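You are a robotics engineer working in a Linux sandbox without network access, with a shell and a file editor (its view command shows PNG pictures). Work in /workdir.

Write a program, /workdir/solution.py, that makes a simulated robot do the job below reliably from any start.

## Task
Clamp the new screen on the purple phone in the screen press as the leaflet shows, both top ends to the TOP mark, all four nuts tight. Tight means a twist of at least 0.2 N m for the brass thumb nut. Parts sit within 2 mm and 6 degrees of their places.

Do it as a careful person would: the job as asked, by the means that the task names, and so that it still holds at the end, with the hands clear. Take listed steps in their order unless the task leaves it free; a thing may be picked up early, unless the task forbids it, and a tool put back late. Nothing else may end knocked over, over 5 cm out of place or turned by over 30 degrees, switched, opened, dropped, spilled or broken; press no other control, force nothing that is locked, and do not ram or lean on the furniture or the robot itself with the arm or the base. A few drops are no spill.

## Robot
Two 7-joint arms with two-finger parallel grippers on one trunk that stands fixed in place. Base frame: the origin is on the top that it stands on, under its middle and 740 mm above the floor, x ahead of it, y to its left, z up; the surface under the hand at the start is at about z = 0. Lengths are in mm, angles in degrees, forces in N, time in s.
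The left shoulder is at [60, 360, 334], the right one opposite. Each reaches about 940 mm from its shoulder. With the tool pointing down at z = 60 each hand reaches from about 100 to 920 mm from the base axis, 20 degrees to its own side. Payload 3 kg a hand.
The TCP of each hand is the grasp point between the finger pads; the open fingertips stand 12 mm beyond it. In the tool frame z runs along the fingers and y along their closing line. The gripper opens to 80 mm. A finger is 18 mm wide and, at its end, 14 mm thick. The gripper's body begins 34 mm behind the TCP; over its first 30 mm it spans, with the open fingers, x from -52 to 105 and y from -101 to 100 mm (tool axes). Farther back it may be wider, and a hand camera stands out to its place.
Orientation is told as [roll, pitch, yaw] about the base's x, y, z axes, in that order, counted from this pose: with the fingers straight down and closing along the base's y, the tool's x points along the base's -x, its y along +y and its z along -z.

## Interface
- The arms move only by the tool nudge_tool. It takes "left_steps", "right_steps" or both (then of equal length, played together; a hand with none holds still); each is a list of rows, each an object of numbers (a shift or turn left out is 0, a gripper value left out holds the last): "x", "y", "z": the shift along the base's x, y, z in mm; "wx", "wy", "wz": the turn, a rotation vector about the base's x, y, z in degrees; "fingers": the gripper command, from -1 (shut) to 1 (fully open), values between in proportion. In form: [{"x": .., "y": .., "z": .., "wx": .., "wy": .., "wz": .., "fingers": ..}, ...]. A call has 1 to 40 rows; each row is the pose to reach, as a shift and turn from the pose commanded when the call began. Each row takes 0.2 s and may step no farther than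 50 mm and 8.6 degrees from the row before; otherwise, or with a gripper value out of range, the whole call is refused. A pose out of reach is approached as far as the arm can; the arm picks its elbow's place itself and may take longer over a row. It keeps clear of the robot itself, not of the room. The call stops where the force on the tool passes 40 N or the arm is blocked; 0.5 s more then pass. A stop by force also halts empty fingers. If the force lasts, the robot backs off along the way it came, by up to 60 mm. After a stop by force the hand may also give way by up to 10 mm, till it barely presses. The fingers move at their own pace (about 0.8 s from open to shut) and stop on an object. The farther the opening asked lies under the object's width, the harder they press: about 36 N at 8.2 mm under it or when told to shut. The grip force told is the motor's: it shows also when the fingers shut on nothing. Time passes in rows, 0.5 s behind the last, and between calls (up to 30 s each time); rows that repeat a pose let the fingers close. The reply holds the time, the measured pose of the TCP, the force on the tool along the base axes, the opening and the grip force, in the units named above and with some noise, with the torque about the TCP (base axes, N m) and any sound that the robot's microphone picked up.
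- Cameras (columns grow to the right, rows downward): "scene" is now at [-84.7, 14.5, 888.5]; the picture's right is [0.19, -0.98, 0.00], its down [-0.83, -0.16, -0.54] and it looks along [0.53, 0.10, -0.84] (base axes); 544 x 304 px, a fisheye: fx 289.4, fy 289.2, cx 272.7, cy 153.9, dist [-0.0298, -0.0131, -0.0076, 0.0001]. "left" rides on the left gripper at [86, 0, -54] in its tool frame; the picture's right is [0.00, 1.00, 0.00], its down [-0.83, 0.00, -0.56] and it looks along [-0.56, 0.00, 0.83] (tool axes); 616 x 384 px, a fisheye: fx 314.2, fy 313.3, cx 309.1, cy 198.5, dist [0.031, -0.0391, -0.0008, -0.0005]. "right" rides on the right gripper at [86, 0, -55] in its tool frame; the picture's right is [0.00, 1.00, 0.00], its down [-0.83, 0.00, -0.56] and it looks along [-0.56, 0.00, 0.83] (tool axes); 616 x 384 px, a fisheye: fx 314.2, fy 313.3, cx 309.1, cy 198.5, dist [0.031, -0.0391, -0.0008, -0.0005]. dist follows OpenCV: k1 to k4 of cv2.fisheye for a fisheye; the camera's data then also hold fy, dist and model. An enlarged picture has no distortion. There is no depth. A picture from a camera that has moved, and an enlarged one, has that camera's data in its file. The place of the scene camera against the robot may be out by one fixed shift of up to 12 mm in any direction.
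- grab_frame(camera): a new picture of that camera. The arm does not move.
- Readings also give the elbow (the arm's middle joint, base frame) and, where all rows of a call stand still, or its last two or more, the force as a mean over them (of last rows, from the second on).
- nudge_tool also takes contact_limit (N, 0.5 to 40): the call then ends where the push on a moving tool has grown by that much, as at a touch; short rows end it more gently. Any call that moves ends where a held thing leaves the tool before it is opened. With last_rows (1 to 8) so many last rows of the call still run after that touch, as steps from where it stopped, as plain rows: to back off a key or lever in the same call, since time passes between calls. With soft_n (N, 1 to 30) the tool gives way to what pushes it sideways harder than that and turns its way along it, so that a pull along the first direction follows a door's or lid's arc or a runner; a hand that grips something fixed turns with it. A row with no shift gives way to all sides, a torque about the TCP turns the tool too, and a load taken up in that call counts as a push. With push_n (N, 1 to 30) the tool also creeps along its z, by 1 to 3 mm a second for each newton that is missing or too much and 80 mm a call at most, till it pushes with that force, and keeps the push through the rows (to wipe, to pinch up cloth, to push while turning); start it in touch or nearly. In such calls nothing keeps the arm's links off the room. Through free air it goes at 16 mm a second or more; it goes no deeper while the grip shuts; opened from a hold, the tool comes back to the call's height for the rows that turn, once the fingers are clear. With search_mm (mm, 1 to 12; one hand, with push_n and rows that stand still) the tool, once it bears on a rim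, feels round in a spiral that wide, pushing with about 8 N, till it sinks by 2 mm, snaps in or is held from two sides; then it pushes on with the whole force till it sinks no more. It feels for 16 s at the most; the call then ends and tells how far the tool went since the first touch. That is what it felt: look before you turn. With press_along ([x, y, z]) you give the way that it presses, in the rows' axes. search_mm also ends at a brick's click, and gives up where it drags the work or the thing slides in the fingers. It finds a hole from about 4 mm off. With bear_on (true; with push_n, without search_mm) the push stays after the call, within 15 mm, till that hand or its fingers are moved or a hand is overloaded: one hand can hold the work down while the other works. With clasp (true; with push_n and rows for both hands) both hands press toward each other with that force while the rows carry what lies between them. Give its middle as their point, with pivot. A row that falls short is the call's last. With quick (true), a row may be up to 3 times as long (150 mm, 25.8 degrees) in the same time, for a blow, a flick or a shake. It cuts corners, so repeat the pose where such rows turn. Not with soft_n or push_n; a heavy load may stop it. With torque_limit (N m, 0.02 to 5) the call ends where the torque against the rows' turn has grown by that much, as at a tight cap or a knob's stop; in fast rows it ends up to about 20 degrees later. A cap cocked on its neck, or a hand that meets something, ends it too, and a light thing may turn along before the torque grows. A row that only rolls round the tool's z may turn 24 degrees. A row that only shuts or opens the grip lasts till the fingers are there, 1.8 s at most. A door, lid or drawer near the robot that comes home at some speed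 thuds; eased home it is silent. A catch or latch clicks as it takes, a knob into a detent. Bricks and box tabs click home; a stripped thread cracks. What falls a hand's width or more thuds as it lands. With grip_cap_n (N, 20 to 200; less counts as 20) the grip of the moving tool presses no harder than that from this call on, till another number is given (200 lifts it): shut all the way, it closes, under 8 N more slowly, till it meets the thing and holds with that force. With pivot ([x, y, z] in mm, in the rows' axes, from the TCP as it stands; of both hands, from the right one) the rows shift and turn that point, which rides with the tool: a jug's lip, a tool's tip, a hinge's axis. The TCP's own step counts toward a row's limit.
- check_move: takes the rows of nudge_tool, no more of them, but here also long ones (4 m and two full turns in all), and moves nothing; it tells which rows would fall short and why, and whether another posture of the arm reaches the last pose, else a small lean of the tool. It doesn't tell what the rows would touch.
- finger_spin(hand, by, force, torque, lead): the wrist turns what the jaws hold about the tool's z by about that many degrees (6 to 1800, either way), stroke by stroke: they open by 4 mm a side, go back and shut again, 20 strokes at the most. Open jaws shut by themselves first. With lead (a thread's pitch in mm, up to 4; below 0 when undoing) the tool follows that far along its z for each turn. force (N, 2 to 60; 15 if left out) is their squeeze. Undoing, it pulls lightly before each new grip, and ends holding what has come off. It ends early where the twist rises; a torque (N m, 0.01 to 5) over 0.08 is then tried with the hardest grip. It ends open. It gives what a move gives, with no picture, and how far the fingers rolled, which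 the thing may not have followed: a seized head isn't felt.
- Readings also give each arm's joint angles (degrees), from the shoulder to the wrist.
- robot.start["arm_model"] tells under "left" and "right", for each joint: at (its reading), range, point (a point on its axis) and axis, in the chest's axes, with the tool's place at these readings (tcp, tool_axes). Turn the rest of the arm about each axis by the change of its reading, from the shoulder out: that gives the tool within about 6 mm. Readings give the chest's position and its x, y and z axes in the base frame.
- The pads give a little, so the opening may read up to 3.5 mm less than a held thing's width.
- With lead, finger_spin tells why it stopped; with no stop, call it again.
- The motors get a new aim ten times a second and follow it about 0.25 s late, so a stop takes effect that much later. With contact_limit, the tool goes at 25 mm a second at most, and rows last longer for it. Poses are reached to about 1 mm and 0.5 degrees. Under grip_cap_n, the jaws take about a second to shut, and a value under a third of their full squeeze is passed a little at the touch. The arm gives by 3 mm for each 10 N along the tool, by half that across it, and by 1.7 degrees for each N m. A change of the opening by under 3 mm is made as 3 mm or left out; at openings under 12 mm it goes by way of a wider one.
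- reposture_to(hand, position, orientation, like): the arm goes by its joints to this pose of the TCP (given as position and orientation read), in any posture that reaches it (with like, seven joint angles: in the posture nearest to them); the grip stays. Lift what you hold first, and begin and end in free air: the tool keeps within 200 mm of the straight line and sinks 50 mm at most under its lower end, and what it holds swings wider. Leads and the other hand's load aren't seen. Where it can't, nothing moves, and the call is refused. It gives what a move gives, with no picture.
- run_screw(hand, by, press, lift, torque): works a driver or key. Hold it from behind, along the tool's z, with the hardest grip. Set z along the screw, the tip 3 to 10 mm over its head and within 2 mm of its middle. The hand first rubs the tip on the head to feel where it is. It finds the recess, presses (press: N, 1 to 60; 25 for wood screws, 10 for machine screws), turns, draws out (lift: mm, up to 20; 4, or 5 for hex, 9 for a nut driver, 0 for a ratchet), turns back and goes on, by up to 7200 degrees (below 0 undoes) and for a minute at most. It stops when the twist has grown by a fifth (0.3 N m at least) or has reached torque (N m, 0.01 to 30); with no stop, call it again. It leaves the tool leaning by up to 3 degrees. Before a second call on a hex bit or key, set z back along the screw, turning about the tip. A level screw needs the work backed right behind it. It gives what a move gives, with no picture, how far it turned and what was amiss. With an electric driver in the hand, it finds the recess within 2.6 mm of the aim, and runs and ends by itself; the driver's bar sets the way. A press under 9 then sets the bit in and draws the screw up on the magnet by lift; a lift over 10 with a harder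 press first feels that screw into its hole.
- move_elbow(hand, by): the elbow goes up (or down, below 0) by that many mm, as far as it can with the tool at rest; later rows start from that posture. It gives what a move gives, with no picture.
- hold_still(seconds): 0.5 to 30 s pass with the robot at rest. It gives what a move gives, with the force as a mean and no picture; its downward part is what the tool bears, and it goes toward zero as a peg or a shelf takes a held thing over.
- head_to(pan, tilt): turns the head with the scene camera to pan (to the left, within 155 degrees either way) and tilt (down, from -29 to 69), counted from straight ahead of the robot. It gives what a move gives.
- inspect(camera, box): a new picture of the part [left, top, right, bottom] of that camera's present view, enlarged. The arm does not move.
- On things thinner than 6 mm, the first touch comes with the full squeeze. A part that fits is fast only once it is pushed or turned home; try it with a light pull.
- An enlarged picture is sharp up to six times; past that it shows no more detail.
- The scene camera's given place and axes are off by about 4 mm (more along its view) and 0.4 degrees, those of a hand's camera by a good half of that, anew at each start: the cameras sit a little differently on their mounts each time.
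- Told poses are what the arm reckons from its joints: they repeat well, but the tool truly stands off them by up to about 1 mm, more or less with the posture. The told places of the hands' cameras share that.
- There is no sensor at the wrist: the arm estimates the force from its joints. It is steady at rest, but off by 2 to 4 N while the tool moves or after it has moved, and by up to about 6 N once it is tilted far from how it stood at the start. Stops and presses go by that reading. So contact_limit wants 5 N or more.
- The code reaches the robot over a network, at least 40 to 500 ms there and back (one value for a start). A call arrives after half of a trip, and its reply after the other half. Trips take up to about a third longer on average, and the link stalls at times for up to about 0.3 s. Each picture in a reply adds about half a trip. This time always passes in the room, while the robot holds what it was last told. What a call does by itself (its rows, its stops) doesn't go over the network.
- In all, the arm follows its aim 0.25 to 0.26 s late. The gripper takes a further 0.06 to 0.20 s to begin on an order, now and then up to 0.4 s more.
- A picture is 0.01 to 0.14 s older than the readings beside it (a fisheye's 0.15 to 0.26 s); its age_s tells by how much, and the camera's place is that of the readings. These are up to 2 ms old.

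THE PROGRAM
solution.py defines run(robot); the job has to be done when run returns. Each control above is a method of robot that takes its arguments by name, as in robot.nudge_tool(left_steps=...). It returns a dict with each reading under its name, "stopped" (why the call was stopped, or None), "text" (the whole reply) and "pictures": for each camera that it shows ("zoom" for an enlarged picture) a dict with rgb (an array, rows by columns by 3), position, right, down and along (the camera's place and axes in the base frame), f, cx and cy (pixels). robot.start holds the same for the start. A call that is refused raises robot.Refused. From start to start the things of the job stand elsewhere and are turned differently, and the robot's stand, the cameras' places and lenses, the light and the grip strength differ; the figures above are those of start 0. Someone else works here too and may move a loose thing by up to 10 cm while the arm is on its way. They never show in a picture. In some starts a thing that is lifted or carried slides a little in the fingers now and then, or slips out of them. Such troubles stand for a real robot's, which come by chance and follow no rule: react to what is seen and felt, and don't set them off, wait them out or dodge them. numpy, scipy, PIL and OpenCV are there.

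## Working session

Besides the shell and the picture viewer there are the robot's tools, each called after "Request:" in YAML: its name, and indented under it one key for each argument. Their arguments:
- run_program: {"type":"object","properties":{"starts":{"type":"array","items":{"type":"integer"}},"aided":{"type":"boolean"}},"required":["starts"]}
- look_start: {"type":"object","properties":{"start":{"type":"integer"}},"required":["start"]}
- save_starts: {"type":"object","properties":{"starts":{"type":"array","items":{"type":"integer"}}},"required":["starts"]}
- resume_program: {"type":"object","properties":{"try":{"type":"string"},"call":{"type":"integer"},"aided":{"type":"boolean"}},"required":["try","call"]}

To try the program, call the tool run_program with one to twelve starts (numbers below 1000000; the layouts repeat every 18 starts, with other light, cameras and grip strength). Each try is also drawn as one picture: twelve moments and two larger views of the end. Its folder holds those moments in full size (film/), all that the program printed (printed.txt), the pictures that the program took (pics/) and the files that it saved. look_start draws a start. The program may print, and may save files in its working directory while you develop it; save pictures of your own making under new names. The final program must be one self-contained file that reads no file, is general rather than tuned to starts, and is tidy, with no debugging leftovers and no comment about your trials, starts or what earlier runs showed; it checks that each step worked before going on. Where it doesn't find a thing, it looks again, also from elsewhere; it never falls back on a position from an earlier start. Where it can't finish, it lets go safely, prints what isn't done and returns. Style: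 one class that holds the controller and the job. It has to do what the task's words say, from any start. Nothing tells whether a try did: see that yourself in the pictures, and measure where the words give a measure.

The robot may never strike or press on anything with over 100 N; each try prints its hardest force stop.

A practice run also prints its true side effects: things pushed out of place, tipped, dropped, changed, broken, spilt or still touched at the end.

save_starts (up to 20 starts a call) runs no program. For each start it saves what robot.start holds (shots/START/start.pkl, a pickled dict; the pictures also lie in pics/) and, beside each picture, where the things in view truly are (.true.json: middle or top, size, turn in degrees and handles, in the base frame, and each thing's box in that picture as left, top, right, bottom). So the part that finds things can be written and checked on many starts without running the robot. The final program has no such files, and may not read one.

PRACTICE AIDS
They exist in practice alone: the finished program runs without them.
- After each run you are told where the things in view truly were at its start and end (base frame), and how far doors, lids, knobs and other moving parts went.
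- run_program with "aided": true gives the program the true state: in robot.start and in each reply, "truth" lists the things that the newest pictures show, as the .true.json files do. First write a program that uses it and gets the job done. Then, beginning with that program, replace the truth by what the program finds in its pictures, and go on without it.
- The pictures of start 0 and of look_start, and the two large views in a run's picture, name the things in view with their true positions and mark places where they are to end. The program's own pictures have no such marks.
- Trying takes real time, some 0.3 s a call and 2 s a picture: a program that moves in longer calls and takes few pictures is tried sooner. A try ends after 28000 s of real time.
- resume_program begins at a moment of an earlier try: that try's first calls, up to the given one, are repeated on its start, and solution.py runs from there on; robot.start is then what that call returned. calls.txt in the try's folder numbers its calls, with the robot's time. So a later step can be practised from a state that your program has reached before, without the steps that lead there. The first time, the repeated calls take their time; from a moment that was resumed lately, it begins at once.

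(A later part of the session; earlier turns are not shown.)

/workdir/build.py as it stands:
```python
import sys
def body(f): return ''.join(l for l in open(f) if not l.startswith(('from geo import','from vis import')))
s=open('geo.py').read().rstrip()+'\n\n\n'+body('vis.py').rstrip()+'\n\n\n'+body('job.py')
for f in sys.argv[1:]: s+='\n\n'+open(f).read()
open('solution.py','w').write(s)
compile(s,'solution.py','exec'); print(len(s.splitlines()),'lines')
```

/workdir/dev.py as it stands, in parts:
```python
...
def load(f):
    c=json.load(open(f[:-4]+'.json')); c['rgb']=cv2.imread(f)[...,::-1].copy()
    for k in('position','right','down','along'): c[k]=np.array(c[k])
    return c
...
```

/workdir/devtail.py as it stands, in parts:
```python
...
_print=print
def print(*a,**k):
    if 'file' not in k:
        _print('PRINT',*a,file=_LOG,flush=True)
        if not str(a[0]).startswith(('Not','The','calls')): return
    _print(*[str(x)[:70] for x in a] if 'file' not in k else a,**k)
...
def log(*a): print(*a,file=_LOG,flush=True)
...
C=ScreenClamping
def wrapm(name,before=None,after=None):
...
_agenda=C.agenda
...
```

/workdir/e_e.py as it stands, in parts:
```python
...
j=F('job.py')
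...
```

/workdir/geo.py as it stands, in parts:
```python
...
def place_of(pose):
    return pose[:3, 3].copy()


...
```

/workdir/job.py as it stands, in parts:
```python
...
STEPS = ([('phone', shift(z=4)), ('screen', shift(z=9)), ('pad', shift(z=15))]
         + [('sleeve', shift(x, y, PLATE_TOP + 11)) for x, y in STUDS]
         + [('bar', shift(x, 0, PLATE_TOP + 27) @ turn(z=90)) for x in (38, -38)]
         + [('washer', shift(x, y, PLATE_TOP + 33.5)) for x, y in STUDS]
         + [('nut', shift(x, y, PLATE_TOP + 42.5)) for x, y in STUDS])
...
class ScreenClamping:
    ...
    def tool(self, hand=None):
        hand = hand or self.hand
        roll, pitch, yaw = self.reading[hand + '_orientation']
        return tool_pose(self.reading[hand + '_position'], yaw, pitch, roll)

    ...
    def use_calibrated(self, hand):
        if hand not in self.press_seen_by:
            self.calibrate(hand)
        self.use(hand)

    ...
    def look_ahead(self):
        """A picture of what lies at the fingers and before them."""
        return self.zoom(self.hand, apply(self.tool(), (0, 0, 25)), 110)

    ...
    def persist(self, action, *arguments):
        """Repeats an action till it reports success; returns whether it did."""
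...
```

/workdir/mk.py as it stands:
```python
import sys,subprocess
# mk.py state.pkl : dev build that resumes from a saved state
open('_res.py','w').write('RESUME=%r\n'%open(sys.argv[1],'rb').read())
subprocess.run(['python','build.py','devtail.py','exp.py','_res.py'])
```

```bash
cd /workdir && grep -n "===== " runs/030_start320/log.txt | tail -6; grep -n -A3 "finger_spin" runs/030_start320/log.txt | tail -24 | cut -c1-260; python -c "
import json,glob
f=sorted(glob.glob('shots/0/pics/*.true.json')+glob.glob('shots/0/*.true.json'))[0]
d=json.load(open(f))
for t in (d if isinstance(d,list) else d.get('things',d)):
    if 'nut' in str(t)[:80]: print(t)
" | cut -c1-400 | head -3
```

```text
1004:===== g ['nut', array([38., 52.])] call 701
1096:===== tighten ['nut', array([ 38., -52.])] call 765
1112:===== tighten ['nut', array([-38.,  52.])] call 775
1129:===== tighten ['nut', array([-38., -52.])] call 786
1153:===== tighten ['nut', array([38., 52.])] call 805
1170:===== <lambda> [] call 816
1084:   #757 t1680 finger_spin l  p[314.9, -1.1, 66.3] o[-0.1, 0.1, -125.5] F[-0.2, 0.2, 0.3] w37.7 g0 el[214, 272, 609] q7=-47 q4=146 q3=34 STOP the twist at the wrist rose to the torque asked for
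1085-      TEXT ['fingers rolled: 95.0', 'strokes: 6', 'stopped: the twist at the wrist rose to the torque asked for']
1086-   #758 t1682 nudge_tool l  p[314.7, -0.8, 94.9] o[-0.1, 0.1, -125.5] F[1.1, 0.8, -2.1] w37.7 g0 el[189, 284, 624] q7=-53 q4=147 q3=41
1087-   #759 t1684 reposture_to l  p[314.7, -0.6, 94.9] o[-0.1, 0.0, -125.5] F[-1.3, 0.9, -1.0] w37.7 g0 el[168, 269, 628] q7=-60 q4=148 q3=28
--
1109:   #774 t1753 finger_spin l  p[210.1, -1.7, 66.6] o[0.0, 0.3, -94.1] F[0.7, 1.1, 0.9] w39.7 g0 el[139, 244, 629] q7=-15 q4=156 q3=19 STOP the twist at the wrist rose to the torque asked for
1110-      TEXT ['fingers rolled: 578.0', 'strokes: 7', 'stopped: the twist at the wrist rose to the torque asked for']
1111-   #775 t1756 nudge_tool l  p[210.0, -2.0, 94.9] o[0.0, 0.3, -94.1] F[0.6, 0.7, 1.0] w39.7 g0 el[115, 266, 642] q7=-22 q4=157 q3=24
1112-===== tighten ['nut', array([-38.,  52.])] call 775
--
1125:   #784 t1817 finger_spin l  p[314.3, 75.1, 69.2] o[-0.1, 0.2, 122.5] F[-0.7, -1.1, 1.0] w37.4 g0 el[204, 319, 624] q7=-160 q4=156 q3=47 STOP the twist at the wrist rose to the torque asked for
1126-      TEXT ['fingers rolled: 493.0', 'strokes: 6', 'stopped: the twist at the wrist rose to the torque asked for']
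1127-   #785 t1821 nudge_tool l  p[314.7, 75.2, 69.3] o[0.2, 0.0, -168.2] F[-0.4, 0.8, 0.2] w37.4 g0 el[185, 298, 630] q7=-100 q4=157 q3=35
1128-   #786 t1823 nudge_tool l  p[314.5, 75.1, 94.8] o[0.2, 0.0, -168.2] F[-0.9, 1.0, 0.0] w37.4 g0 el[147, 302, 643] q7=-111 q4=159 q3=46
--
1149:   #803 t1886 finger_spin r  p[210.5, 75.2, 66.2] o[0.0, 0.3, -13.9] F[0.7, -0.3, -2.2] w39.5 g0 el[103, -192, 611] q7=80 q4=144 q3=-7 STOP the twist at the wrist rose to the torque asked for
1150-      TEXT ['fingers rolled: 308.0', 'strokes: 4', 'stopped: the twist at the wrist rose to the torque asked for']
1151-   #804 t1890 nudge_tool r  p[210.4, 75.2, 66.3] o[0.4, 0.1, 60.6] F[2.1, 0.7, 0.2] w39.5 g0 el[132, -202, 611] q7=15 q4=144 q3=8
1152-   #805 t1892 nudge_tool r  p[211.1, 74.9, 94.6] o[0.4, 0.1, 60.6] F[0.0, -1.2, -1.9] w39.5 g0 el[121, -224, 624] q7=13 q4=145 q3=10
--
1166:   #814 t1935 finger_spin r  p[313.9, -0.9, 67.4] o[0.0, 0.4, -79.9] F[1.6, 0.9, -0.8] w37.4 g0 el[97, -191, 611] q7=112 q4=147 q3=-32 STOP the twist at the wrist rose to the torque asked for
1167-      TEXT ['fingers rolled: 358.0', 'strokes: 4', 'stopped: the twist at the wrist rose to the torque asked for']
1168-   #815 t1939 nudge_tool r  p[313.6, -0.9, 67.5] o[0.4, 0.1, 14.1] F[1.3, -0.9, -1.6] w37.4 g0 el[131, -214, 617] q7=31 q4=148 q3=-14
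1169-   #816 t1942 nudge_tool r  p[313.9, -1.7, 95.0] o[0.4, 0.1, 14.0] F[0.4, -0.9, -2.3] w37.4 g0 el[123, -238, 630] q7=34 q4=149 q3=-16
{'name': 'brass thumb nut', 'centre': [355.0, -149.0, 11.0], 'size': [26.0, 26.0, 15.0], 'yaw': 3.0, 'tilt': 0, 'foot_top_z': [3.0, 18.0], 'box': [111, -76, 156, -35]}
{'name': 'brass thumb nut', 'centre': [493.0, -113.0, 11.0], 'size': [26.0, 26.0, 15.0], 'yaw': 77.0, 'tilt': 0, 'foot_top_z': [3.0, 18.0], 'box': [159, 54, 192, 86]}
{'name': 'brass thumb nut', 'centre': [383.0, -360.0, 9.0], 'size': [26.0, 26.0, 15.0], 'yaw': 103.0, 'tilt': 21, 'foot_top_z': [-3.0, 22.0], 'box': [-3, 7, 24, 45]}
```

```bash
cd /workdir && cat > exp.py <<'E'
def nuts(j):
    return sorted((t['centre'],t['yaw']) for t in j.reading.get('truth',[]) if 'nut' in t['name'])
def job(j):
    for rnd in range(3):
        for kind,seat in STEPS:
            if kind=='nut':
                j.use_calibrated(j.hand)
                ok=j.persist(j.tighten,seat)
                j.look_ahead()
                _print('round',rnd,seat[:2,3],ok,'rolled',_R[-1],nuts(j))
_R=[]
wrapm('call',after=lambda s,r,dt,c,**k:c=='finger_spin' and _R.append((r.get('fingers rolled'),r.get('strokes'))))
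wrapm('spin',before=lambda s,*a:_print('   before',nuts(s)))
E
python mk.py runs/030_start320/state_765.pkl; ls runs | grep 030_start320; cat fake_a.txt | cut -c1-200
```

```text
2012 lines
030_start320
```

Request:
resume_program:
  try: "030_start320"
  call: 765
  aided: true

```text
refused: call: 1 to 751 in that try
```

```bash
cd /workdir && sed -n 1088,1100p runs/030_start320/log.txt | cut -c1-170; awk '$1>=692 && $1<=704' runs/030_start320/calls.txt | cut -c1-120
```

```text
   #760 t1685 reposture_to l  p[314.4, -0.9, 95.2] o[-0.1, 0.0, -125.5] F[-0.1, -0.6, -0.6] w37.7 g0 el[152, 256, 630] q7=-66 q4=148 q3=13
   #761 t1686 reposture_to l  p[314.5, -0.9, 94.5] o[-0.1, 0.0, -125.5] F[0.9, -0.6, -0.6] w37.7 g0 el[138, 246, 630] q7=-71 q4=148 q3=-2
   #763 t1688 nudge_tool l  p[315.4, -2.7, 142.6] o[0.0, 0.0, -120.0] F[0.3, 0.3, -0.2] w80.0 g0 el[116, 280, 646] q7=-65 q4=148 q3=-2
   #764 inspect {'camera': 'left', 'box': [117, 0, 501, 384]}
  fit sight_press press 0.86 d[-0.05  1.38  0.57] r[ 0.09  0.   -0.04]
PRESS d[-0.05  1.38  0.57] r[ 0.09  0.   -0.04]
   #765 inspect {'camera': 'left', 'box': [211, 83, 406, 277]}
SEAT nut d[-0.29 -0.3   0.48] r[-0.31 -0.09 -0.01]
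===== tighten ['nut', array([ 38., -52.])] call 765
   #767 t1691 nudge_tool l  p[211.6, -3.0, 142.5] o[0.1, 0.0, -120.0] F[0.1, 0.0, 0.9] w80.0 g0 el[80, 305, 655] q7=-53 q4=158 q3=6
   #768 inspect {'camera': 'left', 'box': [116, 0, 500, 384]}
  fit sight_press press 0.95 d[-0.52  1.19 -0.07] r[0.02 0.03 0.15]
PRESS d[-0.52  1.19 -0.07] r[0.02 0.03 0.15]
692 1688.1 s nudge_tool
693 1688.4 s inspect
694 1688.8 s inspect
695 1689.4 s check_move
696 1691.1 s nudge_tool
697 1691.4 s inspect
698 1691.8 s inspect
699 1692.3 s check_move
700 1694.1 s nudge_tool
701 1694.3 s inspect
702 1697.5 s nudge_tool
703 1753.3 s finger_spin
704 1755.5 s nudge_tool
```

Request:
resume_program:
  try: "030_start320"
  call: 694
  aided: true

```text
start 320: the program ran to its end; ended at 1470 s after 138 calls; force stops 2, the hardest at 40 N; side effects: none; picture: runs/031_start320/film.png
truly, at the start (base frame, mm): purple phone body middle [223.0, 270.0, 14.0], turned -88.0 degrees; replacement screen middle [308.0, 270.0, 11.0], turned -92.0 degrees; yellow pressure pad middle [440.0, 323.0, 8.0], turned -98.0 degrees; red clamp bar middle [253.0, -115.0, 8.0], turned -90.0 degrees; red clamp bar middle [253.0, -170.0, 8.0], turned -88.0 degrees; white stop sleeve middle [429.0, 115.0, 14.0], turned -123.0 degrees; white stop sleeve middle [459.0, 14.0, 7.0], turned -92.0 degrees; white stop sleeve middle [446.0, 224.0, 14.0], turned -135.0 degrees; thick washer middle [278.0, -230.0, 12.0], turned -90.0 degrees; white stop sleeve middle [382.0, 127.0, 14.0], turned -142.0 degrees; thick washer middle [278.0, -275.0, 12.0], turned -90.0 degrees; brass thumb nut middle [378.0, -115.0, 11.0], turned -90.0 degrees; brass thumb nut middle [411.0, -156.0, 11.0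], turned 9.0 degrees; brass thumb nut middle [318.0, -241.0, 11.0], turned -82.0 degrees; brass thumb nut middle [177.0, -249.0, 11.0], turned -118.0 degrees; screen press leaflet middle [570.0, 19.0, 133.0], turned -90.0 degrees
truly, at the end (base frame, mm): replacement screen middle [263.0, 36.0, 26.0], turned -90.0 degrees; yellow pressure pad middle [263.0, 36.0, 32.0], turned -90.0 degrees; red clamp bar middle [262.0, -2.0, 42.0], turned -90.0 degrees; red clamp bar middle [263.0, 74.0, 42.0], turned -90.0 degrees; white stop sleeve middle [314.0, 74.0, 26.0], turned -118.0 degrees; thick washer middle [314.0, -2.0, 49.0], turned -96.0 degrees; white stop sleeve middle [314.0, -2.0, 26.0], turned 49.0 degrees; thick washer middle [210.0, 73.0, 49.0], turned -88.0 degrees; white stop sleeve middle [210.0, 74.0, 26.0], turned -139.0 degrees; thick washer middle [278.0, -230.0, 12.0], turned -90.0 degrees; white stop sleeve middle [211.0, -2.0, 26.0], turned -139.0 degrees; brass thumb nut middle [314.0, 74.0, 58.0], turned -91.0 degrees; brass thumb nut middle [411.0, -156.0, 11.0], turned 9.0 degrees; brass thumb nut middle [273.0, -153.0, 11.0], turned -79.0 degrees; brass thumb nut middle [315.0, -2.0, 58.0], turned -160.0 degrees; screen press base middle [263.0, 36.0, 31.0], turned -90.0 degrees
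   _print('round',rnd,seat[:2,3],ok,'rolled',_R[-1],nuts(j))
                                              ~~^^^^
IndexError: list index out of range

calls {'calls': 138, 'pics': 41} cpu 12 real 217
```

```bash
cd /workdir && grep -c . runs/031_start320/log.txt; grep "PRINT" runs/031_start320/log.txt | sort | uniq -c | cut -c1-150; grep -n "===== tighten" runs/030_start361/log.txt | head -1; n=$(grep -n "===== tighten" runs/030_start361/log.txt | head -1 | cut -d: -f1); sed -n "$((n-6)),$((n+1))p" runs/030_start361/log.txt | cut -c1-100; tail -50 runs/030_start361/calls.txt | head -14; cat fake_a.txt | cut -c1-200
```

```text
189
     20 PRINT a nut is not to be seen on its stud
      1 PRINT calls {'calls': 138, 'pics': 41} cpu 12 real 217
779:===== tighten ['nut', array([ 38., -52.])] call 503
   #501 t1482 nudge_tool r  p[313.4, -102.8, 142.5] o[-0.1, -0.1, 44.6] F[-1.0, -2.1, -1.5] w79.7 g0
   #502 inspect {'camera': 'right', 'box': [118, 0, 502, 384]}
  fit sight_press press 0.91 d[ 0.37 -0.63 -0.18] r[ 0.01 -0.01 -0.13]
PRESS d[ 0.37 -0.63 -0.18] r[ 0.01 -0.01 -0.13]
   #503 inspect {'camera': 'right', 'box': [212, 87, 405, 280]}
SEAT nut d[-0.29  0.03  0.29] r[-0.56 -0.17 -0.  ]
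===== tighten ['nut', array([ 38., -52.])] call 503
   #505 t1487 nudge_tool r  p[460.3, -360.2, 270.0] o[-0.3, 0.1, 0.1] F[-0.5, -1.6, -2.3] w79.7 g0 e
504 1483.5 s check_move
505 1486.6 s nudge_tool
506 1489.6 s nudge_tool
507 1492.8 s nudge_tool
508 1493.3 s check_move
509 1497.8 s nudge_tool
510 1498.1 s inspect
511 1498.7 s inspect
512 1499.3 s check_move
513 1503.8 s nudge_tool
514 1504.2 s inspect
515 1507.5 s nudge_tool
516 1562.6 s finger_spin
517 1564.8 s nudge_tool
0 {'check': 118, 'nudge': 225, 'direct': 17, 'repose': 11} {'q3': 60, 'q5': 36, 'ely': 456, 'post': -132, 'wz': -222} 38s {}
1 {'check': 116, 'nudge': 224, 'direct': 17, 'repose': 12} {'q3': 54, 'q5': 28, 'ely': 436, 'post': -105, 'wz': -220} 34s {}
2 {'check': 125, 'nudge': 237, 'direct': 17, 'repose': 16, 'stage': 1} {'q3': 48, 'q5': 45, 'ely': 412, 'post': -100, 'wz': -191} 42s {}
3 {'check': 115, 'nudge': 221, 'direct': 17, 'repose': 9} {'q3': 46, 'q5': 36, 'ely': 450, 'post': -99, 'wz': -221} 39s {}
4 {'check': 117, 'nudge': 227, 'direct': 17, 'repose': 11} {'q3': 55, 'q5': 50, 'ely': 447, 'post': -107, 'wz': -224} 41s {}
5 {'check': 120, 'nudge': 233, 'repose': 8, 'direct': 17, 'stage': 1} {'q3': 50, 'q5': 37, 'ely': 411, 'post': -115, 'wz': -201} 42s {}
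6 {'check': 114, 'nudge': 219, 'direct': 17, 'repose': 8} {'q3': 43, 'q5': 41, 'ely': 458, 'post': -110, 'wz': -221} 33s {}
7 {'check': 116, 'nudge': 223, 'repose': 15, 'direct': 17} {'q3': 58, 'q5': 43, 'ely': 420, 'post': -135, 'wz': -222} 36s {}
8 {'check': 115, 'nudge': 220, 'direct': 17, 'repose': 8} {'q3': 51, 'q5': 41, 'ely': 413, 'post': -144, 'wz': -221} 38s {}
9 {'check': 121, 'nudge': 232, 'direct': 17, 'repose': 13, 'stage': 1} {'q3': 48, 'q5': 43, 'ely': 454, 'post': -104, 'wz': -215} 46s {}
10 {'check': 121, 'nudge': 233, 'direct': 17, 'repose': 12, 'stage': 1} {'q3': 49, 'q5': 40, 'ely': 458, 'post': -140, 'wz': -224} 45s {}
11 {'check': 122, 'nudge': 238, 'direct': 17, 'repose': 21, 'stage': 1} {'q3': 80, 'q5': 40, 'ely': 417, 'post': -71, 'wz': -222} 55s {}
12 {'check': 117, 'nudge': 231, 'direct': 17, 'repose': 18} {'q3': 48, 'q5': 37, 'ely': 420, 'post': -95, 'wz': -221} 53s {}
13 {'check': 121, 'nudge': 233, 'direct': 17, 'repose': 9, 'stage': 1} {'q3': 44, 'q5': 38, 'ely': 400, 'post': -124, 'wz': -188} 47s {}
14 {'check': 135, 'nudge': 257, 'repose': 26, 'direct': 17, 'stage': 3} {'q3': 61, 'q5': 71, 'ely': 427, 'post': -99, 'wz': -178} 69s {}
15 {'check': 116, 'nudge': 223, 'direct': 17, 'repose': 15} {'q3': 49, 'q5': 41, 'ely': 458, 'post': -127, 'wz': -224} 42s {}
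16 {'check': 123, 'nudge': 230, 'direct': 17, 'repose': 14, 'stage': 1} {'q3': 53, 'q5': 59, 'ely': 449, 'post': -111, 'wz': -224} 61s {}
17 {'check': 122, 'nudge': 240, 'direct': 17, 'repose': 24, 'stage': 1} {'q3': 65, 'q5': 46, 'ely': 422, 'post': -72, 'wz': -212} 54s {}
```

```bash
cd /workdir && cat > exp.py <<'E'
def _nut(s):
    T=[t for t in s.reading.get('truth',[]) if 'nut' in t['name'] and np.linalg.norm(np.array(t['centre'])-place_of(s.tool()))<40]
    return [(t['centre'][2],t['yaw']) for t in T]
_c=C.call
def _call2(s,control,**k):
    if control!='finger_spin': return _c(s,control,**k)
    a=_nut(s); r=_c(s,control,**k)
    if r['stopped']:
        s.look_ahead(); log('NUTYAW',a,'->',_nut(s),r.get('fingers rolled'),r['stopped'][:30])
    return r
C.call=_call2
C.agenda=lambda s:_agenda(s)+_agenda(s)[-4:]
E
python build.py devtail.py exp.py; python -c "print([(n,n%18) for n in (418,438,457,476,498,521,542,565,588,604,623,635)])"
```

```text
2008 lines
[(418, 4), (438, 6), (457, 7), (476, 8), (498, 12), (521, 17), (542, 2), (565, 7), (588, 12), (604, 10), (623, 11), (635, 5)]
```

Request:
run_program:
  starts: [418,438,457,476,498,521,554,563,604,623,646,661]
  aided: true

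```text
start 418: the program ran to its end; ended at 1830 s after 648 calls; force stops 0; side effects: none; picture: runs/032_start418/film.png
truly, at the start (base frame, mm): purple phone body middle [223.0, 270.0, 14.0], turned -88.0 degrees; replacement screen middle [308.0, 270.0, 11.0], turned -92.0 degrees; yellow pressure pad middle [415.0, 356.0, 8.0], turned 54.0 degrees; red clamp bar middle [253.0, -115.0, 8.0], turned -90.0 degrees; red clamp bar middle [122.0, -193.0, 7.0], turned -103.0 degrees; white stop sleeve middle [418.0, 2.0, 14.0], turned 85.0 degrees; thick washer middle [218.0, -230.0, 12.0], turned -90.0 degrees; white stop sleeve middle [426.0, 53.0, 14.0], turned -54.0 degrees; thick washer middle [218.0, -275.0, 12.0], turned -90.0 degrees; white stop sleeve middle [390.0, -168.0, 14.0], turned -135.0 degrees; thick washer middle [278.0, -230.0, 12.0], turned -90.0 degrees; white stop sleeve middle [361.0, 179.0, 14.0], turned -123.0 degrees; thick washer middle [278.0, -275.0, 12.0], turned -90.0 degrees; brass thumb nut middle [350.0, -106.0, 11.0], turned 47.0 degrees; brass thumb nut middle [430.0, -80.0, 11.0], turned 165.0 degrees; brass thumb nut middle [438.0, -201.0, 11.0], turned -101.0 degrees
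truly, at the end (base frame, mm): purple phone body middle [262.0, 35.0, 21.0], turned -91.0 degrees; replacement screen middle [262.0, 35.0, 26.0], turned -91.0 degrees; yellow pressure pad middle [262.0, 36.0, 32.0], turned 89.0 degrees; red clamp bar middle [262.0, -3.0, 42.0], turned -91.0 degrees; red clamp bar middle [262.0, 74.0, 42.0], turned -91.0 degrees; white stop sleeve middle [314.0, -3.0, 26.0], turned 94.0 degrees; thick washer middle [210.0, -2.0, 49.0], turned -85.0 degrees; white stop sleeve middle [210.0, 74.0, 26.0], turned -69.0 degrees; thick washer middle [210.0, 74.0, 49.0], turned -113.0 degrees; white stop sleeve middle [315.0, 73.0, 26.0], turned -145.0 degrees; thick washer middle [314.0, -3.0, 49.0], turned -71.0 degrees; white stop sleeve middle [210.0, -2.0, 26.0], turned -115.0 degrees; thick washer middle [314.0, 73.0, 49.0], turned -68.0 degrees; brass thumb nut middle [314.0, 73.0, 58.0], turned 35.0 degrees; brass thumb nut middle [210.0, 74.0, 57.0], turned 142.0 degrees; brass thumb nut middle [210.0, -2.0, 57.0], turned -139.0 degrees
The screen is clamped and all four nuts are tight.
calls {'calls': 650, 'pics': 158} cpu 97 real 5433

start 438: the program ran to its end; ended at 1527 s after 586 calls; force stops 0; side effects: none; picture: runs/032_start438/film.png
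truly, at the start (base frame, mm): purple phone body middle [273.0, 220.0, 14.0], turned -88.0 degrees; replacement screen middle [358.0, 220.0, 11.0], turned -92.0 degrees; yellow pressure pad middle [476.0, 292.0, 8.0], turned -21.0 degrees; red clamp bar middle [116.0, -109.0, 5.0], turned 177.0 degrees; red clamp bar middle [281.0, -190.0, 8.0], turned 115.0 degrees; white stop sleeve middle [482.0, 21.0, 14.0], turned -65.0 degrees; white stop sleeve middle [473.0, -46.0, 14.0], turned 31.0 degrees; thick washer middle [328.0, -280.0, 12.0], turned -90.0 degrees; white stop sleeve middle [484.0, 121.0, 14.0], turned -97.0 degrees; thick washer middle [328.0, -325.0, 12.0], turned -90.0 degrees; brass thumb nut middle [494.0, 82.0, 11.0], turned -5.0 degrees; brass thumb nut middle [429.0, -131.0, 11.0], turned 15.0 degrees; brass thumb nut middle [457.0, -262.0, 11.0], turned -164.0 degrees; brass thumb nut middle [382.0, -268.0, 11.0], turned 34.0 degrees; screen press leaflet middle [626.0, -6.0, 133.0], turned -89.0 degrees; red phone middle [351.0, -660.0, 67.0], turned -90.0 degrees
truly, at the end (base frame, mm): purple phone body middle [310.0, -13.0, 21.0], turned -91.0 degrees; replacement screen middle [310.0, -13.0, 26.0], turned -91.0 degrees; yellow pressure pad middle [310.0, -13.0, 32.0], turned -90.0 degrees; red clamp bar middle [311.0, 24.0, 42.0], turned 89.0 degrees; red clamp bar middle [311.0, -52.0, 42.0], turned 89.0 degrees; white stop sleeve middle [362.0, 25.0, 26.0], turned -67.0 degrees; thick washer middle [258.0, -51.0, 49.0], turned -91.0 degrees; white stop sleeve middle [258.0, -50.0, 26.0], turned -3.0 degrees; thick washer middle [363.0, 24.0, 49.0], turned -109.0 degrees; thick washer middle [362.0, -52.0, 49.0], turned -83.0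 degrees; white stop sleeve middle [361.0, -52.0, 26.0], turned -70.0 degrees; brass thumb nut middle [362.0, 25.0, 57.0], turned -18.0 degrees; brass thumb nut middle [362.0, -51.0, 57.0], turned -7.0 degrees; brass thumb nut middle [258.0, 26.0, 58.0], turned -173.0 degrees; brass thumb nut middle [258.0, -50.0, 57.0], turned -4.0 degrees; power bank leaflet middle [639.0, 381.0, 843.0], turned -90.0 degrees
The screen is clamped and all four nuts are tight.
calls {'calls': 586, 'pics': 153} cpu 77 real 4627

start 457: the program ran to its end; ended at 1719 s after 598 calls; force stops 0; side effects: none; picture: runs/032_start457/film.png
truly, at the start (base frame, mm): purple phone body middle [273.0, 170.0, 14.0], turned -88.0 degrees; replacement screen middle [358.0, 170.0, 11.0], turned -92.0 degrees; yellow pressure pad middle [430.0, 266.0, 8.0], turned -89.0 degrees; red clamp bar middle [163.0, -197.0, 5.0], turned -136.0 degrees; red clamp bar middle [303.0, -270.0, 8.0], turned -88.0 degrees; white stop sleeve middle [439.0, -72.0, 14.0], turned -105.0 degrees; thick washer middle [268.0, -330.0, 12.0], turned -90.0 degrees; white stop sleeve middle [461.0, 63.0, 14.0], turned 118.0 degrees; thick washer middle [268.0, -375.0, 12.0], turned -90.0 degrees; white stop sleeve middle [406.0, -188.0, 14.0], turned -151.0 degrees; thick washer middle [328.0, -330.0, 12.0], turned -90.0 degrees; white stop sleeve middle [473.0, -176.0, 14.0], turned -114.0 degrees; thick washer middle [328.0, -375.0, 12.0], turned -90.0 degrees; brass thumb nut middle [486.0, -229.0, 11.0], turned -126.0 degrees; brass thumb nut middle [428.0, -267.0, 11.0], turned -90.0 degrees; brass thumb nut middle [502.0, -414.0, 8.0], turned 6.0 degrees
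truly, at the end (base frame, mm): purple phone body middle [313.0, -63.0, 21.0], turned -91.0 degrees; replacement screen middle [313.0, -64.0, 26.0], turned -91.0 degrees; yellow pressure pad middle [313.0, -64.0, 32.0], turned -90.0 degrees; red clamp bar middle [314.0, -26.0, 42.0], turned 89.0 degrees; red clamp bar middle [313.0, -102.0, 42.0], turned -91.0 degrees; white stop sleeve middle [364.0, -102.0, 26.0], turned 163.0 degrees; thick washer middle [365.0, -27.0, 49.0], turned -108.0 degrees; white stop sleeve middle [365.0, -26.0, 26.0], turned 130.0 degrees; thick washer middle [261.0, -25.0, 49.0], turned -81.0 degrees; white stop sleeve middle [261.0, -25.0, 26.0], turned -145.0 degrees; thick washer middle [261.0, -101.0, 49.0], turned -105.0 degrees; white stop sleeve middle [260.0, -101.0, 26.0], turned -111.0 degrees; thick washer middle [364.0, -102.0, 49.0], turned -81.0 degrees; brass thumb nut middle [260.0, -101.0, 57.0], turned -165.0 degrees; brass thumb nut middle [365.0, -26.0, 58.0], turned -81.0 degrees; brass thumb nut middle [261.0, -25.0, 57.0], turned 2.0 degrees
The screen is clamped and all four nuts are tight.
calls {'calls': 598, 'pics': 151} cpu 79 real 4829

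start 476: the program ran to its end; ended at 1529 s after 578 calls; force stops 0; side effects: none; picture: runs/032_start476/film.png
truly, at the start (base frame, mm): purple phone body middle [273.0, 270.0, 14.0], turned -88.0 degrees; replacement screen middle [358.0, 270.0, 11.0], turned -92.0 degrees; yellow pressure pad middle [443.0, 270.0, 8.0], turned -87.0 degrees; red clamp bar middle [303.0, -115.0, 8.0], turned -90.0 degrees; red clamp bar middle [103.0, -105.0, 5.0], turned 177.0 degrees; white stop sleeve middle [482.0, 132.0, 14.0], turned -18.0 degrees; thick washer middle [268.0, -230.0, 12.0], turned -90.0 degrees; white stop sleeve middle [435.0, 97.0, 14.0], turned 14.0 degrees; thick washer middle [268.0, -275.0, 12.0], turned -90.0 degrees; white stop sleeve middle [481.0, 64.0, 14.0], turned 127.0 degrees; thick washer middle [328.0, -230.0, 12.0], turned -90.0 degrees; white stop sleeve middle [418.0, -51.0, 14.0], turned 149.0 degrees; thick washer middle [328.0, -275.0, 12.0], turned -90.0 degrees; brass thumb nut middle [409.0, -92.0, 11.0], turned -15.0 degrees; brass thumb nut middle [462.0, -121.0, 11.0], turned -76.0 degrees; brass thumb nut middle [469.0, -262.0, 11.0], turned -16.0 degrees
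truly, at the end (base frame, mm): purple phone body middle [312.0, 37.0, 21.0], turned -90.0 degrees; replacement screen middle [312.0, 36.0, 26.0], turned -90.0 degrees; yellow pressure pad middle [313.0, 37.0, 32.0], turned -90.0 degrees; red clamp bar middle [312.0, -2.0, 42.0], turned -90.0 degrees; red clamp bar middle [312.0, 74.0, 42.0], turned -90.0 degrees; white stop sleeve middle [260.0, -1.0, 26.0], turned -27.0 degrees; thick washer middle [260.0, -1.0, 49.0], turned -81.0 degrees; white stop sleeve middle [364.0, 74.0, 26.0], turned -61.0 degrees; thick washer middle [364.0, 73.0, 49.0], turned -98.0 degrees; white stop sleeve middle [260.0, 74.0, 26.0], turned 127.0 degrees; thick washer middle [261.0, 75.0, 49.0], turned -98.0 degrees; white stop sleeve middle [363.0, -2.0, 26.0], turned -140.0 degrees; thick washer middle [364.0, -2.0, 49.0], turned -90.0 degrees; brass thumb nut middle [260.0, -1.0, 57.0], turned -20.0 degrees; brass thumb nut middle [364.0, -2.0, 57.0], turned -91.0 degrees; brass thumb nut middle [364.0, 74.0, 58.0], turned 6.0 degrees
The screen is clamped and all four nuts are tight.
calls {'calls': 578, 'pics': 151} cpu 78 real 4327

start 498: the program ran to its end; ended at 1955 s after 683 calls; force stops 0; side effects: none; picture: runs/032_start498/film.png
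truly, at the start (base frame, mm): purple phone body middle [223.0, 270.0, 14.0], turned -88.0 degrees; replacement screen middle [308.0, 270.0, 11.0], turned -92.0 degrees; yellow pressure pad middle [393.0, 270.0, 8.0], turned -87.0 degrees; red clamp bar middle [253.0, -115.0, 8.0], turned -90.0 degrees; red clamp bar middle [35.0, -126.0, 5.0], turned 46.0 degrees; white stop sleeve middle [413.0, 167.0, 14.0], turned -23.0 degrees; thick washer middle [218.0, -230.0, 12.0], turned -90.0 degrees; white stop sleeve middle [419.0, 60.0, 14.0], turned -63.0 degrees; thick washer middle [218.0, -275.0, 12.0], turned -90.0 degrees; white stop sleeve middle [429.0, 1.0, 14.0], turned 44.0 degrees; thick washer middle [278.0, -230.0, 12.0], turned -90.0 degrees; white stop sleeve middle [434.0, -128.0, 14.0], turned 12.0 degrees; thick washer middle [278.0, -275.0, 12.0], turned -90.0 degrees; brass thumb nut middle [347.0, -109.0, 11.0], turned 28.0 degrees; brass thumb nut middle [422.0, -167.0, 11.0], turned 38.0 degrees; brass thumb nut middle [339.0, -299.0, 11.0], turned -58.0 degrees
truly, at the end (base frame, mm): purple phone body middle [262.0, 34.0, 21.0], turned -91.0 degrees; replacement screen middle [262.0, 34.0, 26.0], turned -91.0 degrees; yellow pressure pad middle [260.0, 35.0, 32.0], turned -92.0 degrees; red clamp bar middle [262.0, -3.0, 42.0], turned -91.0 degrees; red clamp bar middle [262.0, 73.0, 42.0], turned 89.0 degrees; white stop sleeve middle [313.0, -4.0, 26.0], turned -38.0 degrees; white stop sleeve middle [210.0, -2.0, 26.0], turned -20.0 degrees; thick washer middle [313.0, -5.0, 49.0], turned -93.0 degrees; white stop sleeve middle [315.0, 71.0, 26.0], turned 54.0 degrees; thick washer middle [315.0, 71.0, 49.0], turned -75.0 degrees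; white stop sleeve middle [210.0, 73.0, 26.0], turned 89.0 degrees; brass thumb nut middle [313.0, -4.0, 57.0], turned 128.0 degrees; brass thumb nut middle [209.0, -2.0, 57.0], turned 19.0 degrees; brass thumb nut middle [314.0, 72.0, 57.0], turned -78.0 degrees; brass thumb nut middle [211.0, 74.0, 57.0], turned 171.0 degrees; keypad handset leaflet middle [589.0, -423.0, 843.0], turned -90.0 degrees
The screen is clamped and all four nuts are tight.
calls {'calls': 681, 'pics': 171} cpu 117 real 5661

start 521: the program ran to its end; ended at 1809 s after 620 calls; force stops 1, the hardest at 40 N; side effects: none; picture: runs/032_start521/film.png
truly, at the start (base frame, mm): purple phone body middle [223.0, 270.0, 14.0], turned -88.0 degrees; replacement screen middle [308.0, 270.0, 11.0], turned -92.0 degrees; yellow pressure pad middle [393.0, 270.0, 8.0], turned -87.0 degrees; red clamp bar middle [203.0, -99.0, 8.0], turned 85.0 degrees; red clamp bar middle [121.0, 126.0, 5.0], turned 4.0 degrees; white stop sleeve middle [424.0, 86.0, 14.0], turned 155.0 degrees; thick washer middle [218.0, -230.0, 12.0], turned -90.0 degrees; white stop sleeve middle [368.0, -84.0, 14.0], turned 158.0 degrees; thick washer middle [218.0, -275.0, 12.0], turned -90.0 degrees; white stop sleeve middle [405.0, 190.0, 14.0], turned -14.0 degrees; thick washer middle [278.0, -230.0, 12.0], turned -90.0 degrees; white stop sleeve middle [367.0, -30.0, 14.0], turned -10.0 degrees; thick washer middle [278.0, -275.0, 12.0], turned -90.0 degrees; brass thumb nut middle [418.0, 5.0, 11.0], turned -29.0 degrees; brass thumb nut middle [315.0, -117.0, 11.0], turned -29.0 degrees; brass thumb nut middle [426.0, -244.0, 11.0], turned -161.0 degrees
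truly, at the end (base frame, mm): purple phone body middle [262.0, 37.0, 21.0], turned -91.0 degrees; replacement screen middle [262.0, 37.0, 26.0], turned -91.0 degrees; yellow pressure pad middle [262.0, 37.0, 32.0], turned -91.0 degrees; red clamp bar middle [262.0, 74.0, 42.0], turned 89.0 degrees; red clamp bar middle [261.0, -2.0, 42.0], turned 89.0 degrees; white stop sleeve middle [313.0, -3.0, 26.0], turned 154.0 degrees; thick washer middle [211.0, 75.0, 49.0], turned -122.0 degrees; white stop sleeve middle [210.0, 76.0, 26.0], turned -158.0 degrees; thick washer middle [313.0, -3.0, 49.0], turned -101.0 degrees; white stop sleeve middle [209.0, -1.0, 26.0], turned -24.0 degrees; thick washer middle [315.0, 73.0, 49.0], turned -78.0 degrees; white stop sleeve middle [315.0, 74.0, 26.0], turned -5.0 degrees; thick washer middle [209.0, -1.0, 49.0], turned -68.0 degrees; brass thumb nut middle [209.0, -1.0, 57.0], turned -63.0 degrees; brass thumb nut middle [315.0, 73.0, 57.0], turned -55.0 degrees; brass thumb nut middle [211.0, 75.0, 57.0], turned 170.0 degrees
The screen is clamped and all four nuts are tight.
calls {'calls': 620, 'pics': 155} cpu 95 real 5224

start 554: the program ran to its end; ended at 1983 s after 726 calls; force stops 0; side effects: none; picture: runs/032_start554/film.png
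truly, at the start (base frame, mm): purple phone body middle [223.0, 270.0, 14.0], turned -88.0 degrees; replacement screen middle [308.0, 270.0, 11.0], turned -92.0 degrees; yellow pressure pad middle [440.0, 323.0, 8.0], turned -98.0 degrees; red clamp bar middle [253.0, -115.0, 8.0], turned -90.0 degrees; red clamp bar middle [253.0, -170.0, 8.0], turned -88.0 degrees; white stop sleeve middle [429.0, 115.0, 14.0], turned -123.0 degrees; white stop sleeve middle [459.0, 15.0, 7.0], turned -92.0 degrees; white stop sleeve middle [446.0, 224.0, 14.0], turned -135.0 degrees; thick washer middle [278.0, -230.0, 12.0], turned -90.0 degrees; white stop sleeve middle [382.0, 127.0, 14.0], turned -142.0 degrees; thick washer middle [278.0, -275.0, 12.0], turned -90.0 degrees; brass thumb nut middle [378.0, -115.0, 11.0], turned -90.0 degrees; brass thumb nut middle [411.0, -156.0, 11.0], turned 9.0 degrees; brass thumb nut middle [318.0, -241.0, 11.0], turned -82.0 degrees; screen press leaflet middle [570.0, 19.0, 133.0], turned -90.0 degrees; grey parts mat middle [308.0, 35.0, 6.0], turned -90.0 degrees
truly, at the end (base frame, mm): purple phone body middle [261.0, 36.0, 21.0], turned -90.0 degrees; replacement screen middle [261.0, 36.0, 26.0], turned -90.0 degrees; yellow pressure pad middle [261.0, 36.0, 32.0], turned -90.0 degrees; red clamp bar middle [260.0, -2.0, 42.0], turned -90.0 degrees; red clamp bar middle [262.0, 74.0, 42.0], turned -91.0 degrees; white stop sleeve middle [313.0, 73.0, 26.0], turned -127.0 degrees; thick washer middle [313.0, 73.0, 49.0], turned -103.0 degrees; white stop sleeve middle [312.0, -3.0, 26.0], turned 53.0 degrees; thick washer middle [209.0, 75.0, 49.0], turned -104.0 degrees; white stop sleeve middle [209.0, 74.0, 26.0],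 turned -134.0 degrees; thick washer middle [313.0, -3.0, 49.0], turned 125.0 degrees; white stop sleeve middle [208.0, -2.0, 26.0], turned -167.0 degrees; thick washer middle [209.0, -2.0, 49.0], turned -104.0 degrees; brass thumb nut middle [313.0, 74.0, 57.0], turned -131.0 degrees; brass thumb nut middle [209.0, -2.0, 57.0], turned -21.0 degrees; brass thumb nut middle [209.0, 74.0, 57.0], turned -124.0 degrees
The screen is clamped and all four nuts are tight.
calls {'calls': 726, 'pics': 173} cpu 136 real 5300

start 563: the program ran to its end; ended at 1943 s after 667 calls; force stops 0; side effects: none; picture: runs/032_start563/film.png
truly, at the start (base frame, mm): purple phone body middle [223.0, 270.0, 14.0], turned -88.0 degrees; replacement screen middle [308.0, 270.0, 11.0], turned -92.0 degrees; yellow pressure pad middle [393.0, 270.0, 8.0], turned -87.0 degrees; red clamp bar middle [233.0, -102.0, 8.0], turned 95.0 degrees; red clamp bar middle [204.0, -172.0, 8.0], turned -105.0 degrees; white stop sleeve middle [372.0, 145.0, 14.0], turned 61.0 degrees; thick washer middle [218.0, -230.0, 12.0], turned -90.0 degrees; white stop sleeve middle [461.0, 228.0, 7.0], turned -99.0 degrees; thick washer middle [218.0, -275.0, 12.0], turned -90.0 degrees; white stop sleeve middle [361.0, -135.0, 14.0], turned -102.0 degrees; thick washer middle [278.0, -230.0, 12.0], turned -90.0 degrees; white stop sleeve middle [360.0, 66.0, 14.0], turned 86.0 degrees; thick washer middle [278.0, -275.0, 12.0], turned -90.0 degrees; brass thumb nut middle [420.0, -103.0, 11.0], turned -136.0 degrees; brass thumb nut middle [442.0, -52.0, 11.0], turned -15.0 degrees; brass thumb nut middle [333.0, -234.0, 11.0], turned 150.0 degrees
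truly, at the end (base frame, mm): purple phone body middle [262.0, 35.0, 21.0], turned -91.0 degrees; replacement screen middle [262.0, 35.0, 26.0], turned -91.0 degrees; yellow pressure pad middle [263.0, 36.0, 32.0], turned -91.0 degrees; red clamp bar middle [264.0, 73.0, 42.0], turned 89.0 degrees; red clamp bar middle [262.0, -3.0, 42.0], turned -92.0 degrees; white stop sleeve middle [212.0, 74.0, 26.0], turned 69.0 degrees; thick washer middle [210.0, -1.0, 49.0], turned -77.0 degrees; white stop sleeve middle [314.0, -4.0, 26.0], turned -53.0 degrees; thick washer middle [314.0, -4.0, 49.0], turned -95.0 degrees; white stop sleeve middle [210.0, -2.0, 26.0], turned -114.0 degrees; thick washer middle [315.0, 72.0, 49.0], turned -116.0 degrees; white stop sleeve middle [315.0, 72.0, 26.0], turned 74.0 degrees; thick washer middle [211.0, 73.0, 49.0], turned -104.0 degrees; brass thumb nut middle [314.0, -4.0, 57.0], turned -169.0 degrees; brass thumb nut middle [315.0, 72.0, 57.0], turned -41.0 degrees; brass thumb nut middle [210.0, -2.0, 58.0], turned 43.0 degrees
The screen is clamped and all four nuts are tight.
calls {'calls': 667, 'pics': 171} cpu 113 real 5714

start 604: the program ran to its end; ended at 2146 s after 711 calls; force stops 0; side effects: none; picture: runs/032_start604/film.png
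truly, at the start (base frame, mm): purple phone body middle [273.0, 220.0, 14.0], turned -88.0 degrees; replacement screen middle [358.0, 220.0, 11.0], turned -92.0 degrees; yellow pressure pad middle [485.0, 257.0, 8.0], turned 158.0 degrees; red clamp bar middle [303.0, -165.0, 8.0], turned -90.0 degrees; red clamp bar middle [303.0, -220.0, 8.0], turned -88.0 degrees; white stop sleeve middle [474.0, 13.0, 14.0], turned 114.0 degrees; thick washer middle [268.0, -280.0, 12.0], turned -90.0 degrees; white stop sleeve middle [434.0, 156.0, 14.0], turned -15.0 degrees; thick washer middle [268.0, -325.0, 12.0], turned -90.0 degrees; white stop sleeve middle [403.0, -128.0, 14.0], turned -113.0 degrees; thick washer middle [328.0, -280.0, 12.0], turned -90.0 degrees; white stop sleeve middle [412.0, 22.0, 14.0], turned -80.0 degrees; thick washer middle [328.0, -325.0, 12.0], turned -90.0 degrees; brass thumb nut middle [472.0, 68.0, 11.0], turned -31.0 degrees; brass thumb nut middle [443.0, -215.0, 11.0], turned 134.0 degrees; brass thumb nut middle [213.0, -314.0, 9.0], turned -137.0 degrees
truly, at the end (base frame, mm): purple phone body middle [310.0, -8.0, 21.0], turned -91.0 degrees; replacement screen middle [310.0, -8.0, 26.0], turned -91.0 degrees; yellow pressure pad middle [310.0, -8.0, 32.0], turned 89.0 degrees; red clamp bar middle [311.0, 29.0, 42.0], turned -91.0 degrees; red clamp bar middle [310.0, -47.0, 42.0], turned -91.0 degrees; white stop sleeve middle [259.0, 30.0, 26.0], turned 113.0 degrees; thick washer middle [258.0, -46.0, 49.0], turned -73.0 degrees; white stop sleeve middle [361.0, -48.0, 26.0], turned -24.0 degrees; thick washer middle [363.0, 29.0, 49.0], turned -90.0 degrees; white stop sleeve middle [257.0, -46.0, 26.0], turned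 -114.0 degrees; thick washer middle [362.0, -48.0, 49.0], turned -112.0 degrees; white stop sleeve middle [362.0, 28.0, 26.0], turned -73.0 degrees; thick washer middle [259.0, 30.0, 49.0], turned -101.0 degrees; brass thumb nut middle [257.0, -45.0, 57.0], turned -51.0 degrees; brass thumb nut middle [363.0, 29.0, 57.0], turned 113.0 degrees; brass thumb nut middle [361.0, -47.0, 57.0], turned -171.0 degrees
The screen is clamped and all four nuts are tight.
calls {'calls': 711, 'pics': 169} cpu 114 real 5813

start 623: the program ran to its end; ended at 1916 s after 648 calls; force stops 0; side effects: none; picture: runs/032_start623/film.png
truly, at the start (base frame, mm): purple phone body middle [223.0, 270.0, 14.0], turned -88.0 degrees; replacement screen middle [308.0, 270.0, 11.0], turned -92.0 degrees; yellow pressure pad middle [393.0, 270.0, 8.0], turned -87.0 degrees; red clamp bar middle [139.0, -49.0, 13.0], turned -1.0 degrees; red clamp bar middle [165.0, -191.0, 8.0], turned -10.0 degrees; white stop sleeve middle [363.0, -60.0, 14.0], turned -103.0 degrees; white stop sleeve middle [430.0, 182.0, 14.0], turned -150.0 degrees; white stop sleeve middle [413.0, -102.0, 14.0], turned 11.0 degrees; thick washer middle [278.0, -230.0, 12.0], turned -90.0 degrees; white stop sleeve middle [347.0, -112.0, 14.0], turned -71.0 degrees; thick washer middle [278.0, -275.0, 12.0], turned -90.0 degrees; brass thumb nut middle [415.0, 115.0, 11.0], turned 16.0 degrees; brass thumb nut middle [426.0, 29.0, 11.0], turned 94.0 degrees; brass thumb nut middle [339.0, -246.0, 11.0], turned -64.0 degrees; brass thumb nut middle [455.0, -252.0, 8.0], turned -59.0 degrees; screen press leaflet middle [561.0, 48.0, 133.0], turned -90.0 degrees
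truly, at the end (base frame, mm): purple phone body middle [260.0, 35.0, 21.0], turned -91.0 degrees; replacement screen middle [260.0, 36.0, 26.0], turned -91.0 degrees; yellow pressure pad middle [260.0, 36.0, 32.0], turned -91.0 degrees; red clamp bar middle [260.0, 74.0, 42.0], turned -91.0 degrees; red clamp bar middle [260.0, -3.0, 42.0], turned -91.0 degrees; white stop sleeve middle [313.0, 73.0, 26.0], turned -111.0 degrees; thick washer middle [208.0, -2.0, 49.0], turned -78.0 degrees; white stop sleeve middle [207.0, -1.0, 26.0], turned -153.0 degrees; thick washer middle [311.0, -3.0, 49.0], turned -75.0 degrees; white stop sleeve middle [208.0, 74.0, 26.0], turned 21.0 degrees; thick washer middle [313.0, 73.0, 49.0], turned -84.0 degrees; white stop sleeve middle [312.0, -3.0, 26.0], turned -86.0 degrees; thick washer middle [209.0, 74.0, 49.0], turned -99.0 degrees; brass thumb nut middle [313.0, 73.0, 57.0], turned 3.0 degrees; brass thumb nut middle [209.0, 74.0, 57.0], turned 75.0 degrees; brass thumb nut middle [208.0, -2.0, 57.0], turned -102.0 degrees
The screen is clamped and all four nuts are tight.
calls {'calls': 648, 'pics': 160} cpu 89 real 5355

start 646: the program ran to its end; ended at 1624 s after 626 calls; force stops 0; side effects: none; picture: runs/032_start646/film.png
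truly, at the start (base frame, mm): purple phone body middle [273.0, 270.0, 14.0], turned -88.0 degrees; replacement screen middle [358.0, 270.0, 11.0], turned -92.0 degrees; yellow pressure pad middle [443.0, 270.0, 8.0], turned -87.0 degrees; red clamp bar middle [254.0, -118.0, 8.0], turned 88.0 degrees; red clamp bar middle [303.0, -170.0, 8.0], turned -88.0 degrees; white stop sleeve middle [480.0, -60.0, 14.0], turned -132.0 degrees; thick washer middle [268.0, -230.0, 12.0], turned -90.0 degrees; white stop sleeve middle [410.0, -143.0, 14.0], turned 124.0 degrees; thick washer middle [268.0, -275.0, 12.0], turned -90.0 degrees; white stop sleeve middle [413.0, -46.0, 14.0], turned 79.0 degrees; thick washer middle [328.0, -230.0, 12.0], turned -90.0 degrees; white stop sleeve middle [424.0, 172.0, 14.0], turned 174.0 degrees; thick washer middle [328.0, -275.0, 12.0], turned -90.0 degrees; brass thumb nut middle [479.0, -183.0, 11.0], turned 114.0 degrees; brass thumb nut middle [371.0, -116.0, 11.0], turned -69.0 degrees; brass thumb nut middle [430.0, -314.0, 10.0], turned -78.0 degrees
truly, at the end (base frame, mm): purple phone body middle [312.0, 36.0, 21.0], turned -90.0 degrees; replacement screen middle [312.0, 35.0, 26.0], turned -90.0 degrees; yellow pressure pad middle [313.0, 36.0, 32.0], turned -90.0 degrees; red clamp bar middle [313.0, -2.0, 42.0], turned 90.0 degrees; red clamp bar middle [313.0, 73.0, 42.0], turned -90.0 degrees; white stop sleeve middle [260.0, -2.0, 26.0], turned -150.0 degrees; thick washer middle [261.0, 74.0, 49.0], turned -96.0 degrees; white stop sleeve middle [261.0, 73.0, 26.0], turned -154.0 degrees; thick washer middle [260.0, -3.0, 49.0], turned -94.0 degrees; white stop sleeve middle [365.0, 73.0, 26.0], turned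 90.0 degrees; thick washer middle [365.0, -3.0, 49.0], turned -106.0 degrees; white stop sleeve middle [364.0, -3.0, 26.0], turned -178.0 degrees; thick washer middle [365.0, 73.0, 49.0], turned -103.0 degrees; brass thumb nut middle [260.0, 74.0, 57.0], turned 83.0 degrees; brass thumb nut middle [364.0, 73.0, 58.0], turned -59.0 degrees; brass thumb nut middle [364.0, -3.0, 57.0], turned -171.0 degrees
The screen is clamped and all four nuts are tight.
calls {'calls': 626, 'pics': 159} cpu 99 real 4490

start 661: the program ran to its end; ended at 1983 s after 647 calls; force stops 1, the hardest at 40 N; side effects: none; picture: runs/032_start661/film.png
truly, at the start (base frame, mm): purple phone body middle [273.0, 220.0, 14.0], turned -88.0 degrees; replacement screen middle [358.0, 220.0, 11.0], turned -92.0 degrees; yellow pressure pad middle [460.0, 223.0, 8.0], turned 92.0 degrees; red clamp bar middle [173.0, -94.0, 5.0], turned 26.0 degrees; red clamp bar middle [298.0, -180.0, 8.0], turned -129.0 degrees; white stop sleeve middle [495.0, -141.0, 14.0], turned -89.0 degrees; thick washer middle [268.0, -280.0, 12.0], turned -90.0 degrees; white stop sleeve middle [350.0, 115.0, 14.0], turned -67.0 degrees; thick washer middle [268.0, -325.0, 12.0], turned -90.0 degrees; white stop sleeve middle [514.0, -18.0, 7.0], turned -89.0 degrees; thick washer middle [328.0, -280.0, 12.0], turned -90.0 degrees; white stop sleeve middle [443.0, -61.0, 14.0], turned -111.0 degrees; thick washer middle [328.0, -325.0, 12.0], turned -90.0 degrees; brass thumb nut middle [419.0, 5.0, 11.0], turned -154.0 degrees; brass thumb nut middle [428.0, -217.0, 11.0], turned -90.0 degrees; brass thumb nut middle [485.0, -266.0, 11.0], turned 109.0 degrees
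truly, at the end (base frame, mm): purple phone body middle [312.0, -13.0, 21.0], turned -91.0 degrees; replacement screen middle [312.0, -13.0, 26.0], turned -91.0 degrees; yellow pressure pad middle [312.0, -13.0, 32.0], turned 90.0 degrees; red clamp bar middle [312.0, 25.0, 42.0], turned 90.0 degrees; red clamp bar middle [311.0, -51.0, 42.0], turned -91.0 degrees; white stop sleeve middle [365.0, 25.0, 26.0], turned -88.0 degrees; thick washer middle [260.0, -51.0, 49.0], turned -91.0 degrees; white stop sleeve middle [259.0, -50.0, 26.0], turned -37.0 degrees; thick washer middle [364.0, 24.0, 49.0], turned -111.0 degrees; white stop sleeve middle [364.0, -52.0, 26.0], turned 51.0 degrees; thick washer middle [261.0, 25.0, 49.0], turned -83.0 degrees; white stop sleeve middle [260.0, 26.0, 26.0], turned -36.0 degrees; thick washer middle [363.0, -52.0, 49.0], turned -89.0 degrees; brass thumb nut middle [364.0, 24.0, 57.0], turned 172.0 degrees; brass thumb nut middle [259.0, -51.0, 57.0], turned -127.0 degrees; brass thumb nut middle [363.0, -52.0, 57.0], turned 81.0 degrees
The screen is clamped and all four nuts are tight.
calls {'calls': 647, 'pics': 158} cpu 101 real 5652
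```

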